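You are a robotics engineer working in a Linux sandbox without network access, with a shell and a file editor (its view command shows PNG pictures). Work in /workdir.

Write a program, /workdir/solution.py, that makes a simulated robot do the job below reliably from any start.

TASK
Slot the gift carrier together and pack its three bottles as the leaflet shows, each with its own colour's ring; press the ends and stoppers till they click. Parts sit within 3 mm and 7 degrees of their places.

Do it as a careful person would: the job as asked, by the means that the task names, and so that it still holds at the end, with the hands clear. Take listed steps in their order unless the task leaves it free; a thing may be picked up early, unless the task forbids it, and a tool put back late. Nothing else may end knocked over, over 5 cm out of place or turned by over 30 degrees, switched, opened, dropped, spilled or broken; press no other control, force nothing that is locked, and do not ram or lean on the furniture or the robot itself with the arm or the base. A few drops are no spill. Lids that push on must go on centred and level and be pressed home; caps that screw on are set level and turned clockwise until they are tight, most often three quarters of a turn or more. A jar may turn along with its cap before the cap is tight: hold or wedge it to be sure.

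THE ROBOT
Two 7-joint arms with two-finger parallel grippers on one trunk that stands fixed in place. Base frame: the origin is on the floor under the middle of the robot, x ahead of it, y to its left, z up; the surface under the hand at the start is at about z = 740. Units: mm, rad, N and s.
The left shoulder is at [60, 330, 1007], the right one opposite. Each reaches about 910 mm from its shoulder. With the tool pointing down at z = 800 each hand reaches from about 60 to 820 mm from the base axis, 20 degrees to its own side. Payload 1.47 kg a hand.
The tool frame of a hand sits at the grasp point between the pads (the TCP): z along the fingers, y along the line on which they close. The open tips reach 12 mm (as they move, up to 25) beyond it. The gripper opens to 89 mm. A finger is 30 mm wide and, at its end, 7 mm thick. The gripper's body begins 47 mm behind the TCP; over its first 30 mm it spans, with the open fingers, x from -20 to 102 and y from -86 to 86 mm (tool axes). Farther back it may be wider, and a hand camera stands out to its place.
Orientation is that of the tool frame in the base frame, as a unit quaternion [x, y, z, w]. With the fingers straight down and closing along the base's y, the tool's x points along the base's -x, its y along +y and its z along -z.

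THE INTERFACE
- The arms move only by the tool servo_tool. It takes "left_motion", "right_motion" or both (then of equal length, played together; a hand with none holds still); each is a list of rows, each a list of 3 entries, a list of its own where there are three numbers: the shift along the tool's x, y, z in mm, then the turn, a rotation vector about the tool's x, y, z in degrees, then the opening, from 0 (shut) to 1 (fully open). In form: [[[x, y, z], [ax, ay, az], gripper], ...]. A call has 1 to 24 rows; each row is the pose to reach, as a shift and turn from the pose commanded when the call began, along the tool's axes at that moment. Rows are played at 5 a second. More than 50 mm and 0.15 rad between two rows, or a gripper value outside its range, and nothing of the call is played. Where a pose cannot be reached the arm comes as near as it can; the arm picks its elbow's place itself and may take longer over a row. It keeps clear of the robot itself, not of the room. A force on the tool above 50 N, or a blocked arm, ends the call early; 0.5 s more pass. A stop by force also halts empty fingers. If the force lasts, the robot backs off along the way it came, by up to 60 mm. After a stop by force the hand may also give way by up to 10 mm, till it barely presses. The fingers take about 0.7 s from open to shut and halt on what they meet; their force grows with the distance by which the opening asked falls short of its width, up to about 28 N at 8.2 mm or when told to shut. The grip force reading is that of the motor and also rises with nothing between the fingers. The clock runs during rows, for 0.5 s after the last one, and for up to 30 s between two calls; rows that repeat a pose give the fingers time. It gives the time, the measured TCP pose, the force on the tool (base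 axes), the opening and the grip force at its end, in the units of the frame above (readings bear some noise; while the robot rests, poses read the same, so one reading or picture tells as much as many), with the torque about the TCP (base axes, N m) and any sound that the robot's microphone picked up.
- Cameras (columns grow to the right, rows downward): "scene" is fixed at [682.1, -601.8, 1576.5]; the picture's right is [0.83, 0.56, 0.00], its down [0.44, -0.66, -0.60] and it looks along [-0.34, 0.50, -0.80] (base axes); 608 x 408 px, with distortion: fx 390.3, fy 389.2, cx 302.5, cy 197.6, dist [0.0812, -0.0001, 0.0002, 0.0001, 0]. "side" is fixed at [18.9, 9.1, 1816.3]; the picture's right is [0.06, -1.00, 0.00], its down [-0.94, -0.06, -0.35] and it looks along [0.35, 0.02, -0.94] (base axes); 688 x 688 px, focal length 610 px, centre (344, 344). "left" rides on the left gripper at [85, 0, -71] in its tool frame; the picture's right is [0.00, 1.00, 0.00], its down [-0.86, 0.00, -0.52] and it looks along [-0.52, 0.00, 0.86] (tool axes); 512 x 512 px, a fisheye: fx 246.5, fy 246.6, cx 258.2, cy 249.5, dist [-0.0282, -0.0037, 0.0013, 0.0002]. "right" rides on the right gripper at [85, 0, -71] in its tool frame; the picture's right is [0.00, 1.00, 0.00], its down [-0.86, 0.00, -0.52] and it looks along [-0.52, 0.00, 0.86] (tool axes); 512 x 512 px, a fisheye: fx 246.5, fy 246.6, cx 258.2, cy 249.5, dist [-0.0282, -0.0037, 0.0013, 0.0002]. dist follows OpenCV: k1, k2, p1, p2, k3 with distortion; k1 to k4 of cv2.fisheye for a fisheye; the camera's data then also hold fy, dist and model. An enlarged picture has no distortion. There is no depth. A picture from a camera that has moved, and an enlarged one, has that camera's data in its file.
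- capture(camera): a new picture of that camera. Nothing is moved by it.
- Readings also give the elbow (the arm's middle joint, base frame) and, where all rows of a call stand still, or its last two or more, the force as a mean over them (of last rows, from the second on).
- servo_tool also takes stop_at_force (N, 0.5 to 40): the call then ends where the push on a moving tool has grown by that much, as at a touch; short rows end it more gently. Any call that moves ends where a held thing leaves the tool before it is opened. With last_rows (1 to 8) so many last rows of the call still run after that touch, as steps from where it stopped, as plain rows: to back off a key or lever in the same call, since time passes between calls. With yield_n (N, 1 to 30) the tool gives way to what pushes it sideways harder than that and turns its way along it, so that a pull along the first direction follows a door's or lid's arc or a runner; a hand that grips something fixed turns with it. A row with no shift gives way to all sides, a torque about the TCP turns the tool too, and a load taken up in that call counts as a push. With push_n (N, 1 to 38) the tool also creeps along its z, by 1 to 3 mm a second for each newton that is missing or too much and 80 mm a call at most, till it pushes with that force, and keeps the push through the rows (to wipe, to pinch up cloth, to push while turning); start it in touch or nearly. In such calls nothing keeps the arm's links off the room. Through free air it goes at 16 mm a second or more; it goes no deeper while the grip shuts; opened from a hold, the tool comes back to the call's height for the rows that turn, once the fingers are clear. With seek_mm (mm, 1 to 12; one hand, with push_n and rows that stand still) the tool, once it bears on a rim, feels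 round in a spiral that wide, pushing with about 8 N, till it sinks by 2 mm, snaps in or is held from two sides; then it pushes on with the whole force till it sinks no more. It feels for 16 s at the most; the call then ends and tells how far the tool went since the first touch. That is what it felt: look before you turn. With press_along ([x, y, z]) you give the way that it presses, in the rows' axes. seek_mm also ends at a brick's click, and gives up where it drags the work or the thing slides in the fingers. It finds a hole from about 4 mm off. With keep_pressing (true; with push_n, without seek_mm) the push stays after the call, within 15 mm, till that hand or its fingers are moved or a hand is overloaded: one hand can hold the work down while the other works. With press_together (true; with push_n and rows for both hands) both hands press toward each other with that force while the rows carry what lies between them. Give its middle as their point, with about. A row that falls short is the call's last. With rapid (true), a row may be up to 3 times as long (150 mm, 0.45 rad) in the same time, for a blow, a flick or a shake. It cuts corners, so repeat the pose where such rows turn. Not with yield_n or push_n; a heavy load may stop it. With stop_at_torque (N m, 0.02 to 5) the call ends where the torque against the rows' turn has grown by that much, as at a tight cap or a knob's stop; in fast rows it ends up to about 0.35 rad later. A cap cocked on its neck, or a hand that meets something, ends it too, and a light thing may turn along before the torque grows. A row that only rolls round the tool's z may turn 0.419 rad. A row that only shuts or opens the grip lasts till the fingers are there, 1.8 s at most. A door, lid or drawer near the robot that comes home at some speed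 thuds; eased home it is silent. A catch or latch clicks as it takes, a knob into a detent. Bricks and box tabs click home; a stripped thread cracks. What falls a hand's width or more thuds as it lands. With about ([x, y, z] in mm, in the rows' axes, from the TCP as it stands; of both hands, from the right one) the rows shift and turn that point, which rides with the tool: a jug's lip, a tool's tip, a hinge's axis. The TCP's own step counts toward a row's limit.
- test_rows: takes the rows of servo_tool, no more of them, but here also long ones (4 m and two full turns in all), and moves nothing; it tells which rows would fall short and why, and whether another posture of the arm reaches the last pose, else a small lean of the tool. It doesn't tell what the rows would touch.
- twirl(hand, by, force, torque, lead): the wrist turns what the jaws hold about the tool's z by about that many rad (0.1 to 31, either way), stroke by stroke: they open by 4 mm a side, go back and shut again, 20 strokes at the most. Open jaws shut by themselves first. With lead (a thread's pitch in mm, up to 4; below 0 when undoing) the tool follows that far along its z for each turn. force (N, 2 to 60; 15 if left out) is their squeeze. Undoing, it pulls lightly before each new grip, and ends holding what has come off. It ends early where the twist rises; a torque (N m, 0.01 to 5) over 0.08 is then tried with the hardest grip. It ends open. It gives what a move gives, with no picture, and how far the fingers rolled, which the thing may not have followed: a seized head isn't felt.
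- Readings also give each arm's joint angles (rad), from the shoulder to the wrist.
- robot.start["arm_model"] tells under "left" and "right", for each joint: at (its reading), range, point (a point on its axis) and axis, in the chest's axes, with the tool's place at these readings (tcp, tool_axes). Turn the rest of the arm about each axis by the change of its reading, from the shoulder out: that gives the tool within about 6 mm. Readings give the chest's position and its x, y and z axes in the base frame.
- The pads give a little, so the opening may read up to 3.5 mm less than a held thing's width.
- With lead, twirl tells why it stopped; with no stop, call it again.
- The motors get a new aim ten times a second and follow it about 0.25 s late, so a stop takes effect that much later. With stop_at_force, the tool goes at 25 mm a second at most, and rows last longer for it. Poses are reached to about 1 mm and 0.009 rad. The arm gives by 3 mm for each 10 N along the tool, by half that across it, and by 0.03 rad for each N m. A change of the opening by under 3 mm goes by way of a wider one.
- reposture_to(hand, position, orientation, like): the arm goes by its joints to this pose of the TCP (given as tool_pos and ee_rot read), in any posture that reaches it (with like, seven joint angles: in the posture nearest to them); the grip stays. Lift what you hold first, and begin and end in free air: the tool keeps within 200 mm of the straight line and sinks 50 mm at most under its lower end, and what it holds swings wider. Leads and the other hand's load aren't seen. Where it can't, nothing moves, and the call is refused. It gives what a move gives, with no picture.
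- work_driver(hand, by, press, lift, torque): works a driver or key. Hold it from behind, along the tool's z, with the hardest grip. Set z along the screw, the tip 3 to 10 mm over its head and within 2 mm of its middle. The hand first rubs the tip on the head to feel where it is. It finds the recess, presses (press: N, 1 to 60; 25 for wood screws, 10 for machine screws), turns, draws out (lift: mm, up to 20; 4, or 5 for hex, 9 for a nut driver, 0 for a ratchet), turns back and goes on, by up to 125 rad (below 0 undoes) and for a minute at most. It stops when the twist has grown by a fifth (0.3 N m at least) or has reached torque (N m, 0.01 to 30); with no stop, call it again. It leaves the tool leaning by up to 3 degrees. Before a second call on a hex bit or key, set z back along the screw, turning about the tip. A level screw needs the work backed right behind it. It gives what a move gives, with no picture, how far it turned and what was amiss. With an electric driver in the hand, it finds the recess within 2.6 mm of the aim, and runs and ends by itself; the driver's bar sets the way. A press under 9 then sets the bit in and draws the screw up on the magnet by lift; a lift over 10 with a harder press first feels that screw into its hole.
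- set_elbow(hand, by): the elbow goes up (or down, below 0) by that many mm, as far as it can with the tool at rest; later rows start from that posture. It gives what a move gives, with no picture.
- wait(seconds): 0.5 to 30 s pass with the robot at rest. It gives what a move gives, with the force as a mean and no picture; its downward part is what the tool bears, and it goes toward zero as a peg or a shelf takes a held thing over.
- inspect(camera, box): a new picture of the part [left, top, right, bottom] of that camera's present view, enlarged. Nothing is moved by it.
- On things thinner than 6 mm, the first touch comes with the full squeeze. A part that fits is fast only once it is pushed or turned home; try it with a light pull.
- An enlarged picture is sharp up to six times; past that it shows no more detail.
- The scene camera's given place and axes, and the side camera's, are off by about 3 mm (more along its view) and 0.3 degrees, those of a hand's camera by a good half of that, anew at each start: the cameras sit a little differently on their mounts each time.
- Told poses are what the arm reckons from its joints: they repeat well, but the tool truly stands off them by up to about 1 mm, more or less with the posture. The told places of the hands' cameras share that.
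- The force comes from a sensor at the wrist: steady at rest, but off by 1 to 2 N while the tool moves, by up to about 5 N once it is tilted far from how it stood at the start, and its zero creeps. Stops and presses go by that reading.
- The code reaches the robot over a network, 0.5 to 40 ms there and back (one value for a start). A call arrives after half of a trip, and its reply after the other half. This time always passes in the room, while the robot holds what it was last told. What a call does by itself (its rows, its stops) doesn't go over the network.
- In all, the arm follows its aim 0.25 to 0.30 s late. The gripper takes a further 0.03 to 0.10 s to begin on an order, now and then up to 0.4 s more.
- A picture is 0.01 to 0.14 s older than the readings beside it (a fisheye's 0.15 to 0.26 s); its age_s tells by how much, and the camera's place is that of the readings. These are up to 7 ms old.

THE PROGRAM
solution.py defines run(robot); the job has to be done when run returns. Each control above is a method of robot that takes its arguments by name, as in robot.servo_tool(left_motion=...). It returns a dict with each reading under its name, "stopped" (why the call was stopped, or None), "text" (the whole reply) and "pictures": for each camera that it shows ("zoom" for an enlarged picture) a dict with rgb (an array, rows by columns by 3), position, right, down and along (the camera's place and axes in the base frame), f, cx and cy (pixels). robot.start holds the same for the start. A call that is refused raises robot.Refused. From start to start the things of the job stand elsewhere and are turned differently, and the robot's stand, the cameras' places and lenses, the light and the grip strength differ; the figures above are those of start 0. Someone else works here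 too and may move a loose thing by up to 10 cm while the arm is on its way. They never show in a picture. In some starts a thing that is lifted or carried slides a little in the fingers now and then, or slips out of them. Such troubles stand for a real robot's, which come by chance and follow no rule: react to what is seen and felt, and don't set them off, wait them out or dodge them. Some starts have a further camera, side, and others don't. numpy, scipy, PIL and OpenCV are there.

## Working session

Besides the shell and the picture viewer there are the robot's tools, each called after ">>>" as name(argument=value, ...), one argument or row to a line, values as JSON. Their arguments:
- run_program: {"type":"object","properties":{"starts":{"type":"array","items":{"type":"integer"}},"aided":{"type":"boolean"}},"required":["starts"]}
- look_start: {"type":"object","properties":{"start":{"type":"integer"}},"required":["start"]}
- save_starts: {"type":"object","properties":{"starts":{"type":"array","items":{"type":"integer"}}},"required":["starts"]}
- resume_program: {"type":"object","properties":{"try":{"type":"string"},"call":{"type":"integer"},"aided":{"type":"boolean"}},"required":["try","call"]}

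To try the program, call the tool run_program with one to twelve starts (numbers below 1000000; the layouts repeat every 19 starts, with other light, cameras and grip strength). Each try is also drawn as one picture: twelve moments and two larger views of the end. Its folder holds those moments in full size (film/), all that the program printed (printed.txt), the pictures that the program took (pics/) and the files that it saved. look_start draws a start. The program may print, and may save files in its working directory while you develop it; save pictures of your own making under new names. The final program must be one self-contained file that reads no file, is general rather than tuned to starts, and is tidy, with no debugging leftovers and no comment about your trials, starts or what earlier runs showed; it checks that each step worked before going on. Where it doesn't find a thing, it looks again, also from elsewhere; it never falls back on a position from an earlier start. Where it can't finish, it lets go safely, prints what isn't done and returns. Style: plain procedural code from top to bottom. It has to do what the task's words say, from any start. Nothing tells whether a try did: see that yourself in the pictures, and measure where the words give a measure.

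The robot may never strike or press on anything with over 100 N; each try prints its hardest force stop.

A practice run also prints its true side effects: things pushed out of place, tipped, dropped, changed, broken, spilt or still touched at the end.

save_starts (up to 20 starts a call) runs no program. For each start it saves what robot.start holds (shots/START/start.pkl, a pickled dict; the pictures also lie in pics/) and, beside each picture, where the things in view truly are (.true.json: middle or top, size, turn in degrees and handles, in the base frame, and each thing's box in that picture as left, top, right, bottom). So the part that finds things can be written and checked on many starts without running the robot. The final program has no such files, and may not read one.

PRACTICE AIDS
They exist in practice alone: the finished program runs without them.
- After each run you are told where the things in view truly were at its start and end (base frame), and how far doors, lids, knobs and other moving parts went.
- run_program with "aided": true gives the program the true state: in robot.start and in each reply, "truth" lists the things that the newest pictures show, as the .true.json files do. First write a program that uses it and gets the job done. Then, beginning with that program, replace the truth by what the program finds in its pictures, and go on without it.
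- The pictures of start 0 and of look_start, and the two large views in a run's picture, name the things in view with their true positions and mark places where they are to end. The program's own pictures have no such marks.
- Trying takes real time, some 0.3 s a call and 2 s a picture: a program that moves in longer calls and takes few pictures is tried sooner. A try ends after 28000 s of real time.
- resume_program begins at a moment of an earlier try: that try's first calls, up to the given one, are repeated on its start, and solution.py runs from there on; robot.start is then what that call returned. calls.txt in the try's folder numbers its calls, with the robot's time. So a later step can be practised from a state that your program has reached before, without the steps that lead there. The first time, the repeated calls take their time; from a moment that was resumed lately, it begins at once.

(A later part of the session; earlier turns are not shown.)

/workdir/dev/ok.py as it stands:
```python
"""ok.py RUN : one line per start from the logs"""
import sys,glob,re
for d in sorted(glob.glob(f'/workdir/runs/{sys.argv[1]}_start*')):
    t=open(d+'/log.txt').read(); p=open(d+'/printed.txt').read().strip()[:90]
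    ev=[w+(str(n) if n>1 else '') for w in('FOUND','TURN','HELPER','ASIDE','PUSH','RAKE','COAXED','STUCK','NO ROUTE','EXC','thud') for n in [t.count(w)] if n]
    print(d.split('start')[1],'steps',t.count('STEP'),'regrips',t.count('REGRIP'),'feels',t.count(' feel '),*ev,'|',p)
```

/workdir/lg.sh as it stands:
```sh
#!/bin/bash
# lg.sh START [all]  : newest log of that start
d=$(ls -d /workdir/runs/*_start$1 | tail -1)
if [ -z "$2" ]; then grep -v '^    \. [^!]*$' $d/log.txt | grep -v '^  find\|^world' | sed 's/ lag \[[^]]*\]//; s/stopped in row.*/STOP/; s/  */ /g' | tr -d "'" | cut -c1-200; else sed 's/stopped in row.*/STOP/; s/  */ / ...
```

>>> run_program(
  starts=[132,121,116,115,45,48,49,50],
  aided=true,
)

```text
start 132: the program ran to its end; ended at 905 s after 496 calls; force stops 0; side effects: none; picture: runs/036_start132/film.png
truly, at the start (base frame, mm): carrier floor middle [538.0, 82.0, 748.0], turned -83.0 degrees; carrier side middle [479.0, 405.0, 771.0], turned -93.0 degrees; carrier divider middle [677.0, 399.0, 772.0], turned -93.0 degrees; handle peg middle [427.0, 112.0, 757.0], turned -61.0 degrees; carrier side middle [524.0, 403.0, 771.0], turned -93.0 degrees; carrier divider middle [675.0, 353.0, 772.0], turned -93.0 degrees; handle peg middle [698.0, 191.0, 757.0], turned 103.0 degrees; handle bar middle [561.0, 105.0, 762.0], turned -90.0 degrees; red gift bottle middle [680.0, -185.0, 821.0], turned -90.0 degrees; red neck ring middle [799.0, -207.0, 746.0], turned 64.0 degrees; yellow gift bottle middle [680.0, -265.0, 821.0], turned -90.0 degrees; yellow neck ring middle [588.0, -391.0, 746.0], turned -173.0 degrees; blue gift bottle middle [680.0, -105.0, 821.0], turned -90.0 degrees; blue neck ring middle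 [650.0, -26.0, 746.0], turned 116.0 degrees; carrier end middle [682.0, 495.0, 853.0], turned -93.0 degrees; carrier end middle [680.0, 447.0, 853.0], turned -93.0 degrees
truly, at the end (base frame, mm): carrier floor middle [538.0, 81.0, 748.0], turned -83.0 degrees; carrier side middle [569.0, 85.0, 789.0], turned 97.0 degrees; carrier divider middle [542.0, 51.0, 800.0], turned -83.0 degrees; handle peg middle [525.0, 188.0, 943.0], turned 160.0 degrees; carrier side middle [508.0, 78.0, 789.0], turned 97.0 degrees; carrier divider middle [535.0, 113.0, 800.0], turned -83.0 degrees; handle peg middle [550.0, -24.0, 943.0], turned 32.0 degrees; handle bar middle [538.0, 82.0, 938.0], turned -83.0 degrees; red gift bottle middle [531.0, 144.0, 831.0], turned -8.0 degrees; red neck ring middle [531.0, 142.0, 870.0], turned 162.0 degrees; yellow gift bottle middle [538.0, 83.0, 831.0], turned -11.0 degrees; yellow neck ring middle [539.0, 82.0, 870.0], turned -154.0 degrees; blue gift bottle middle [546.0, 19.0, 831.0], turned -144.0 degrees; blue neck ring middle [546.0, 20.0, 870.0], turned -69.0 degrees; carrier end middle [549.0, -12.0, 852.0], turned -83.0 degrees; carrier end middle [527.0, 175.0, 852.0], turned -83.0 degrees

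start 121: the program ran to its end; ended at 1034 s after 561 calls; force stops 0; side effects: none; picture: runs/036_start121/film.png
truly, at the start (base frame, mm): carrier floor middle [627.0, 15.0, 748.0], turned -90.0 degrees; carrier side middle [472.0, 317.0, 771.0], turned -97.0 degrees; carrier divider middle [669.0, 296.0, 772.0], turned -97.0 degrees; handle peg middle [601.0, -127.0, 757.0], turned -133.0 degrees; carrier side middle [517.0, 311.0, 771.0], turned -97.0 degrees; carrier divider middle [663.0, 250.0, 772.0], turned -97.0 degrees; handle peg middle [718.0, 5.0, 757.0], turned -23.0 degrees; handle bar middle [608.0, 77.0, 762.0], turned -3.0 degrees; red gift bottle middle [518.0, -14.0, 815.0], turned 116.0 degrees; red neck ring middle [566.0, -462.0, 746.0], turned -105.0 degrees; yellow gift bottle middle [680.0, -365.0, 821.0], turned -90.0 degrees; yellow neck ring middle [728.0, -444.0, 746.0], turned 179.0 degrees; blue gift bottle middle [664.0, -245.0, 821.0], turned 42.0 degrees; blue neck ring middle [467.0, -108.0, 746.0], turned 121.0 degrees; carrier end middle [681.0, 391.0, 853.0], turned -97.0 degrees; carrier end middle [675.0, 343.0, 853.0], turned -97.0 degrees
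truly, at the end (base frame, mm): carrier floor middle [569.0, 14.0, 748.0], turned -89.0 degrees; carrier side middle [600.0, 15.0, 789.0], turned 91.0 degrees; carrier divider middle [570.0, -17.0, 800.0], turned -89.0 degrees; handle peg middle [571.0, -92.0, 943.0], turned -160.0 degrees; carrier side middle [538.0, 14.0, 789.0], turned 91.0 degrees; carrier divider middle [569.0, 45.0, 800.0], turned -89.0 degrees; handle peg middle [567.0, 120.0, 943.0], turned 71.0 degrees; handle bar middle [569.0, 14.0, 938.0], turned -89.0 degrees; red gift bottle middle [568.0, 77.0, 831.0], turned 176.0 degrees; red neck ring middle [569.0, 78.0, 870.0], turned -103.0 degrees; yellow gift bottle middle [570.0, 14.0, 831.0], turned -11.0 degrees; yellow neck ring middle [570.0, 13.0, 870.0], turned -1.0 degrees; blue gift bottle middle [570.0, -48.0, 831.0], turned -47.0 degrees; blue neck ring middle [569.0, -48.0, 870.0], turned -26.0 degrees; carrier end middle [570.0, -80.0, 852.0], turned -89.0 degrees; carrier end middle [567.0, 109.0, 852.0], turned -89.0 degrees

start 116: the program ran to its end; ended at 814 s after 459 calls; force stops 0; side effects: none; picture: runs/036_start116/film.png
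truly, at the start (base frame, mm): carrier floor middle [530.0, 31.0, 748.0], turned -89.0 degrees; carrier side middle [427.0, 295.0, 771.0], turned -90.0 degrees; carrier divider middle [625.0, 299.0, 772.0], turned -90.0 degrees; handle peg middle [363.0, 325.0, 757.0], turned 59.0 degrees; carrier side middle [472.0, 295.0, 771.0], turned -90.0 degrees; carrier divider middle [625.0, 253.0, 772.0], turned -90.0 degrees; handle peg middle [374.0, 236.0, 757.0], turned -75.0 degrees; handle bar middle [431.0, 19.0, 746.0], turned 78.0 degrees; red gift bottle middle [757.0, -314.0, 815.0], turned -55.0 degrees; red neck ring middle [493.0, -376.0, 752.0], turned 29.0 degrees; yellow gift bottle middle [625.0, -286.0, 821.0], turned -32.0 degrees; yellow neck ring middle [646.0, -376.0, 752.0], turned -131.0 degrees; blue gift bottle middle [639.0, 49.0, 815.0], turned 71.0 degrees; blue neck ring middle [619.0, -200.0, 752.0], turned -80.0 degrees; carrier end middle [625.0, 395.0, 853.0], turned -90.0 degrees; carrier end middle [625.0, 347.0, 853.0], turned -90.0 degrees
truly, at the end (base frame, mm): carrier floor middle [530.0, 31.0, 748.0], turned -88.0 degrees; carrier side middle [562.0, 31.0, 789.0], turned 91.0 degrees; carrier divider middle [530.0, 62.0, 800.0], turned 91.0 degrees; handle peg middle [533.0, -76.0, 943.0], turned -26.0 degrees; carrier side middle [500.0, 30.0, 789.0], turned -88.0 degrees; carrier divider middle [532.0, 0.0, 800.0], turned -89.0 degrees; handle peg middle [527.0, 137.0, 943.0], turned 5.0 degrees; handle bar middle [530.0, 31.0, 938.0], turned 92.0 degrees; red gift bottle middle [529.0, 93.0, 831.0], turned 36.0 degrees; red neck ring middle [529.0, 92.0, 870.0], turned -180.0 degrees; yellow gift bottle middle [531.0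, 31.0, 831.0], turned 44.0 degrees; yellow neck ring middle [531.0, 30.0, 870.0], turned -26.0 degrees; blue gift bottle middle [533.0, -32.0, 831.0], turned 12.0 degrees; blue neck ring middle [532.0, -30.0, 870.0], turned 114.0 degrees; carrier end middle [533.0, -64.0, 852.0], turned -89.0 degrees; carrier end middle [528.0, 125.0, 852.0], turned -89.0 degrees

start 115: the program ran to its end; ended at 873 s after 482 calls; force stops 0; side effects: none; picture: runs/036_start115/film.png
truly, at the start (base frame, mm): carrier floor middle [548.0, 107.0, 748.0], turned -86.0 degrees; carrier side middle [427.0, 395.0, 771.0], turned -90.0 degrees; carrier divider middle [625.0, 399.0, 772.0], turned -90.0 degrees; handle peg middle [381.0, 391.0, 757.0], turned -133.0 degrees; carrier side middle [472.0, 395.0, 771.0], turned -90.0 degrees; carrier divider middle [625.0, 353.0, 772.0], turned -90.0 degrees; handle peg middle [748.0, 341.0, 757.0], turned 79.0 degrees; handle bar middle [504.0, 174.0, 762.0], turned -18.0 degrees; red gift bottle middle [669.0, 0.0, 815.0], turned -24.0 degrees; red neck ring middle [528.0, -182.0, 752.0], turned -149.0 degrees; yellow gift bottle middle [624.0, -233.0, 821.0], turned 68.0 degrees; yellow neck ring middle [507.0, -84.0, 752.0], turned -179.0 degrees; blue gift bottle middle [613.0, -114.0, 821.0], turned -180.0 degrees; blue neck ring middle [597.0, -386.0, 746.0], turned -40.0 degrees; carrier end middle [625.0, 495.0, 853.0], turned -90.0 degrees; carrier end middle [625.0, 447.0, 853.0], turned -90.0 degrees
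truly, at the end (base frame, mm): carrier floor middle [548.0, 108.0, 748.0], turned -86.0 degrees; carrier side middle [579.0, 110.0, 789.0], turned 94.0 degrees; carrier divider middle [550.0, 77.0, 800.0], turned -86.0 degrees; handle peg middle [542.0, 214.0, 943.0], turned -58.0 degrees; carrier side middle [516.0, 106.0, 789.0], turned -86.0 degrees; carrier divider middle [546.0, 139.0, 800.0], turned -86.0 degrees; handle peg middle [554.0, 1.0, 943.0], turned -6.0 degrees; handle bar middle [548.0, 108.0, 938.0], turned 94.0 degrees; red gift bottle middle [544.0, 170.0, 831.0], turned 114.0 degrees; red neck ring middle [545.0, 169.0, 870.0], turned 48.0 degrees; yellow gift bottle middle [549.0, 108.0, 831.0], turned 132.0 degrees; yellow neck ring middle [548.0, 107.0, 870.0], turned -25.0 degrees; blue gift bottle middle [552.0, 46.0, 831.0], turned 138.0 degrees; blue neck ring middle [553.0, 46.0, 870.0], turned 11.0 degrees; carrier end middle [553.0, 14.0, 852.0], turned -87.0 degrees; carrier end middle [542.0, 202.0, 852.0], turned -86.0 degrees

start 45: the program ran to its end; ended at 1020 s after 573 calls; force stops 0; side effects: none; picture: runs/036_start45/film.png
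truly, at the start (base frame, mm): carrier floor middle [627.0, 15.0, 748.0], turned -90.0 degrees; carrier side middle [472.0, 317.0, 771.0], turned -97.0 degrees; carrier divider middle [669.0, 296.0, 772.0], turned -97.0 degrees; handle peg middle [601.0, -127.0, 757.0], turned -133.0 degrees; carrier side middle [517.0, 311.0, 771.0], turned -97.0 degrees; carrier divider middle [663.0, 250.0, 772.0], turned -97.0 degrees; handle peg middle [718.0, 5.0, 757.0], turned -23.0 degrees; handle bar middle [608.0, 77.0, 762.0], turned -3.0 degrees; red gift bottle middle [518.0, -14.0, 815.0], turned 116.0 degrees; red neck ring middle [566.0, -462.0, 746.0], turned -105.0 degrees; yellow gift bottle middle [680.0, -365.0, 821.0], turned -90.0 degrees; yellow neck ring middle [728.0, -444.0, 746.0], turned 179.0 degrees; blue gift bottle middle [664.0, -245.0, 821.0], turned 42.0 degrees; blue neck ring middle [467.0, -108.0, 746.0], turned 121.0 degrees; carrier end middle [681.0, 391.0, 853.0], turned -97.0 degrees; carrier end middle [675.0, 343.0, 853.0], turned -97.0 degrees
truly, at the end (base frame, mm): carrier floor middle [569.0, 16.0, 748.0], turned -90.0 degrees; carrier side middle [601.0, 16.0, 789.0], turned 89.0 degrees; carrier divider middle [569.0, -15.0, 800.0], turned -91.0 degrees; handle peg middle [569.0, -90.0, 943.0], turned -154.0 degrees; carrier side middle [539.0, 16.0, 789.0], turned 89.0 degrees; carrier divider middle [570.0, 48.0, 800.0], turned -90.0 degrees; handle peg middle [570.0, 123.0, 943.0], turned 65.0 degrees; handle bar middle [569.0, 17.0, 938.0], turned 90.0 degrees; red gift bottle middle [570.0, 79.0, 831.0], turned 175.0 degrees; red neck ring middle [570.0, 78.0, 870.0], turned 59.0 degrees; yellow gift bottle middle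 [570.0, 18.0, 831.0], turned -11.0 degrees; yellow neck ring middle [571.0, 18.0, 870.0], turned 26.0 degrees; blue gift bottle middle [570.0, -45.0, 831.0], turned -49.0 degrees; blue neck ring middle [569.0, -45.0, 870.0], turned 35.0 degrees; carrier end middle [569.0, -78.0, 852.0], turned -90.0 degrees; carrier end middle [570.0, 111.0, 852.0], turned -90.0 degrees

start 48: the program ran to its end; ended at 953 s after 543 calls; force stops 0; side effects: none; picture: runs/036_start48/film.png
truly, at the start (base frame, mm): carrier floor middle [413.0, 69.0, 748.0], turned -177.0 degrees; carrier side middle [317.0, 341.0, 771.0], turned -89.0 degrees; carrier divider middle [515.0, 350.0, 772.0], turned -89.0 degrees; handle peg middle [646.0, 466.0, 757.0], turned -58.0 degrees; carrier side middle [362.0, 342.0, 771.0], turned -89.0 degrees; carrier divider middle [516.0, 304.0, 772.0], turned -89.0 degrees; handle peg middle [253.0, 350.0, 757.0], turned 28.0 degrees; handle bar middle [267.0, 71.0, 746.0], turned -92.0 degrees; red gift bottle middle [539.0, -227.0, 821.0], turned 73.0 degrees; red neck ring middle [445.0, -237.0, 752.0], turned -96.0 degrees; yellow gift bottle middle [530.0, -315.0, 821.0], turned -90.0 degrees; yellow neck ring middle [359.0, -52.0, 746.0], turned 73.0 degrees; blue gift bottle middle [520.0, -36.0, 815.0], turned 102.0 degrees; blue neck ring middle [331.0, -269.0, 752.0], turned -12.0 degrees; carrier end middle [513.0, 446.0, 853.0], turned -89.0 degrees; carrier end middle [514.0, 398.0, 853.0], turned -89.0 degrees
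truly, at the end (base frame, mm): carrier floor middle [414.0, 70.0, 748.0], turned -178.0 degrees; carrier side middle [415.0, 39.0, 789.0], turned -178.0 degrees; carrier divider middle [383.0, 68.0, 800.0], turned -178.0 degrees; handle peg middle [306.0, 66.0, 943.0], turned 13.0 degrees; carrier side middle [413.0, 101.0, 789.0], turned -178.0 degrees; carrier divider middle [445.0, 71.0, 800.0], turned -178.0 degrees; handle peg middle [519.0, 74.0, 943.0], turned 29.0 degrees; handle bar middle [412.0, 70.0, 938.0], turned 2.0 degrees; red gift bottle middle [477.0, 72.0, 831.0], turned 90.0 degrees; red neck ring middle [476.0, 72.0, 870.0], turned -155.0 degrees; yellow gift bottle middle [415.0, 70.0, 831.0], turned -73.0 degrees; yellow neck ring middle [415.0, 70.0, 870.0], turned 1.0 degrees; blue gift bottle middle [352.0, 67.0, 831.0], turned -32.0 degrees; blue neck ring middle [353.0, 67.0, 870.0], turned -55.0 degrees; carrier end middle [319.0, 66.0, 852.0], turned -178.0 degrees; carrier end middle [508.0, 74.0, 852.0], turned -178.0 degrees

start 49: the program ran to its end; ended at 795 s after 464 calls; force stops 0; side effects: none; picture: runs/036_start49/film.png
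truly, at the start (base frame, mm): carrier floor middle [444.0, 64.0, 748.0], turned -90.0 degrees; carrier side middle [322.0, 348.0, 771.0], turned -92.0 degrees; carrier divider middle [520.0, 345.0, 772.0], turned -92.0 degrees; handle peg middle [707.0, 307.0, 757.0], turned 105.0 degrees; carrier side middle [367.0, 347.0, 771.0], turned -92.0 degrees; carrier divider middle [518.0, 299.0, 772.0], turned -92.0 degrees; handle peg middle [307.0, 60.0, 757.0], turned 31.0 degrees; handle bar middle [422.0, 344.0, 762.0], turned -92.0 degrees; red gift bottle middle [451.0, -152.0, 821.0], turned 58.0 degrees; red neck ring middle [433.0, -449.0, 746.0], turned 68.0 degrees; yellow gift bottle middle [530.0, -315.0, 821.0], turned -90.0 degrees; yellow neck ring middle [572.0, 109.0, 746.0], turned -116.0 degrees; blue gift bottle middle [319.0, -32.0, 815.0], turned -166.0 degrees; blue neck ring middle [341.0, -434.0, 746.0], turned 93.0 degrees; carrier end middle [523.0, 441.0, 853.0], turned -92.0 degrees; carrier end middle [522.0, 393.0, 853.0], turned -92.0 degrees
truly, at the end (base frame, mm): carrier floor middle [445.0, 63.0, 748.0], turned -90.0 degrees; carrier side middle [476.0, 63.0, 789.0], turned 90.0 degrees; carrier divider middle [445.0, 32.0, 800.0], turned -90.0 degrees; handle peg middle [443.0, -44.0, 943.0], turned -65.0 degrees; carrier side middle [414.0, 63.0, 789.0], turned 90.0 degrees; carrier divider middle [445.0, 94.0, 800.0], turned -90.0 degrees; handle peg middle [445.0, 169.0, 943.0], turned 167.0 degrees; handle bar middle [444.0, 63.0, 938.0], turned 90.0 degrees; red gift bottle middle [445.0, 125.0, 831.0], turned 163.0 degrees; red neck ring middle [444.0, 125.0, 870.0], turned 109.0 degrees; yellow gift bottle middle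 [446.0, 64.0, 831.0], turned -15.0 degrees; yellow neck ring middle [445.0, 65.0, 870.0], turned -168.0 degrees; blue gift bottle middle [445.0, 1.0, 831.0], turned -121.0 degrees; blue neck ring middle [446.0, 1.0, 870.0], turned -177.0 degrees; carrier end middle [444.0, -32.0, 852.0], turned -90.0 degrees; carrier end middle [445.0, 157.0, 852.0], turned -90.0 degrees

start 50: the program ran to its end; ended at 762 s after 456 calls; force stops 0; side effects: none; picture: runs/036_start50/film.png
truly, at the start (base frame, mm): carrier floor middle [410.0, -111.0, 748.0], turned 139.0 degrees; carrier side middle [375.0, 191.0, 771.0], turned -83.0 degrees; carrier divider middle [571.0, 220.0, 772.0], turned -83.0 degrees; handle peg middle [520.0, 135.0, 763.0], turned -52.0 degrees; carrier side middle [420.0, 197.0, 771.0], turned -83.0 degrees; carrier divider middle [577.0, 175.0, 772.0], turned -83.0 degrees; handle peg middle [490.0, 105.0, 763.0], turned -81.0 degrees; handle bar middle [423.0, -4.0, 746.0], turned 166.0 degrees; red gift bottle middle [580.0, -385.0, 821.0], turned -90.0 degrees; red neck ring middle [425.0, -587.0, 746.0], turned 118.0 degrees; yellow gift bottle middle [580.0, -465.0, 821.0], turned -90.0 degrees; yellow neck ring middle [757.0, -473.0, 746.0], turned -32.0 degrees; blue gift bottle middle [580.0, -305.0, 821.0], turned -90.0 degrees; blue neck ring middle [508.0, -367.0, 752.0], turned 90.0 degrees; carrier end middle [559.0, 315.0, 853.0], turned -83.0 degrees; carrier end middle [565.0, 268.0, 853.0], turned -83.0 degrees
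truly, at the end (base frame, mm): carrier floor middle [411.0, -111.0, 748.0], turned 139.0 degrees; carrier side middle [431.0, -88.0, 789.0], turned -41.0 degrees; carrier divider middle [387.0, -91.0, 800.0], turned 139.0 degrees; handle peg middle [491.0, -181.0, 943.0], turned -139.0 degrees; carrier side middle [390.0, -135.0, 789.0], turned -41.0 degrees; carrier divider middle [433.0, -132.0, 800.0], turned 139.0 degrees; handle peg middle [330.0, -42.0, 943.0], turned -1.0 degrees; handle bar middle [410.0, -111.0, 938.0], turned 139.0 degrees; red gift bottle middle [362.0, -71.0, 831.0], turned 49.0 degrees; red neck ring middle [364.0, -71.0, 870.0], turned -115.0 degrees; yellow gift bottle middle [411.0, -111.0, 831.0], turned -101.0 degrees; yellow neck ring middle [411.0, -112.0, 870.0], turned -25.0 degrees; blue gift bottle middle [458.0, -153.0, 831.0], turned -131.0 degrees; blue neck ring middle [457.0, -151.0, 870.0], turned 95.0 degrees; carrier end middle [339.0, -49.0, 852.0], turned 139.0 degrees; carrier end middle [482.0, -173.0, 852.0], turned 139.0 degrees
```

```bash
cd /workdir; python3 dev/ok.py 036
```

```text
115 steps 19 regrips 2 feels 20 FOUND ASIDE | 
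116 steps 18 regrips 2 feels 20 | 
121 steps 19 regrips 3 feels 32 FOUND ASIDE2 PUSH | 
132 steps 19 regrips 2 feels 22 FOUND ASIDE | 
45 steps 19 regrips 2 feels 35 FOUND ASIDE2 PUSH thud | 
48 steps 20 regrips 2 feels 27 FOUND HELPER | 
49 steps 18 regrips 2 feels 20 | 
50 steps 18 regrips 2 feels 22 | 
```

```bash
cd /workdir; cp -r src dev/keep/src_036; for s in 115 121 132 45 48; do echo "== $s"; ./lg.sh $s | grep -B9 -A1 FOUND | grep "STEP\|FOUND\|thud\|w 0.0" | cut -c1-135; done
```

```text
== 115
STEP red ring [62.4 0. ] left tilt 14 at [7. 0. 5.] turn 330 open 62.0 drop 5.0 cost 9.5 719
FOUND ring [(462.5,-224.6,746.0)err [0.5 0.4 0. ]] truth [([462.0, -225.0, 752.0], -149.0, 0), ([507.0, -84.0, 752.0], -179.0, 0), ([59
STEP red ring [62.4 0. ] left tilt 14 at [7. 0. 5.] turn 255 open 62.0 drop 5.0 cost 10.6 745
== 121
STEP light side [ 0. 31.] left tilt 0 at [-23. 0. 24.] turn 0 open 22.0 drop 0.0 cost 5.8 568
 . 355 l n24 [516. 284.4 961.5] F [ 0.2 -0.4 0. ] w 0.0 g 23.0 ! STOP
FOUND side [(511.8,274.4,746.0,82.6)err [ 0.8 0.4 -3. ] tilt 1] truth [([472.0, 317.0, 771.0], -97.0, 0), ([511.0, 274.0, 774.0], -97.0
== 132
STEP light side [ 0. 31.] left tilt 0 at [-23. 0. 24.] turn 0 open 22.0 drop 0.0 cost 5.7 484
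FOUND side [(524.1,403.8,746.9,87.1)err [0.1 0.8 0.9]] truth [([479.0, 405.0, 771.0], -93.0, 0), ([524.0, 403.0, 771.0], -93.0, 0)]
STEP light side [ 0. 31.] left tilt 0 at [-23. 0. 24.] turn 0 open 22.0 drop 0.0 cost 5.7 512
== 45
STEP dark stopper [-62.4 0. ] right tilt 14 at [ 7. 0. 17.] turn 75 open 43.5 drop 0.0 cost 10.5 1028
 . 755 r n24 [665.5 -79.8 912.9] F [-1. 0.4 0.3] w 0.0 g 16.7 ! heard: thud STOP
FOUND stopper [(694.7,-92.9,740.9)] truth []
== 48
STEP green peg [106.6 0. ] left tilt 0 at [ 0. 0. 23.] turn 15 open 29.0 drop 11.5 cost 5.5 1076
 . 796 l n20 [642.9 356. 963.4] F [ 0. -1.6 0.2] w 0.0 g 23.0 ! STOP
FOUND peg [(712.9,467.6,746.5,L90.0)err [ 0.4 0.5 -0.5] tilt 91] truth [([696.0, 467.0, 747.0], -86.0, 91), ([253.0, 350.0, 757.0], 28.
```

```bash
cd /workdir && ./mk.sh final && python3 dev/lint.py; awk 'length>120' solution.py | head; wc -l solution.py; grep -n "#dev\|truth\|open(" solution.py | head; cat mk.sh
```

```text
2236 solution.py
unused top []
move unused set() missing {'rest', 'stride'} shadows set()
2236 solution.py
#!/bin/bash
# mk.sh [final | extra files]
cd /workdir
if [ "$1" = final ]; then cat src/*.py | grep -v '#dev$' > solution.py
else cat src/*.py dev/hooks.py "$@" > solution.py; fi
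python3 -m py_compile solution.py && wc -l solution.py
```

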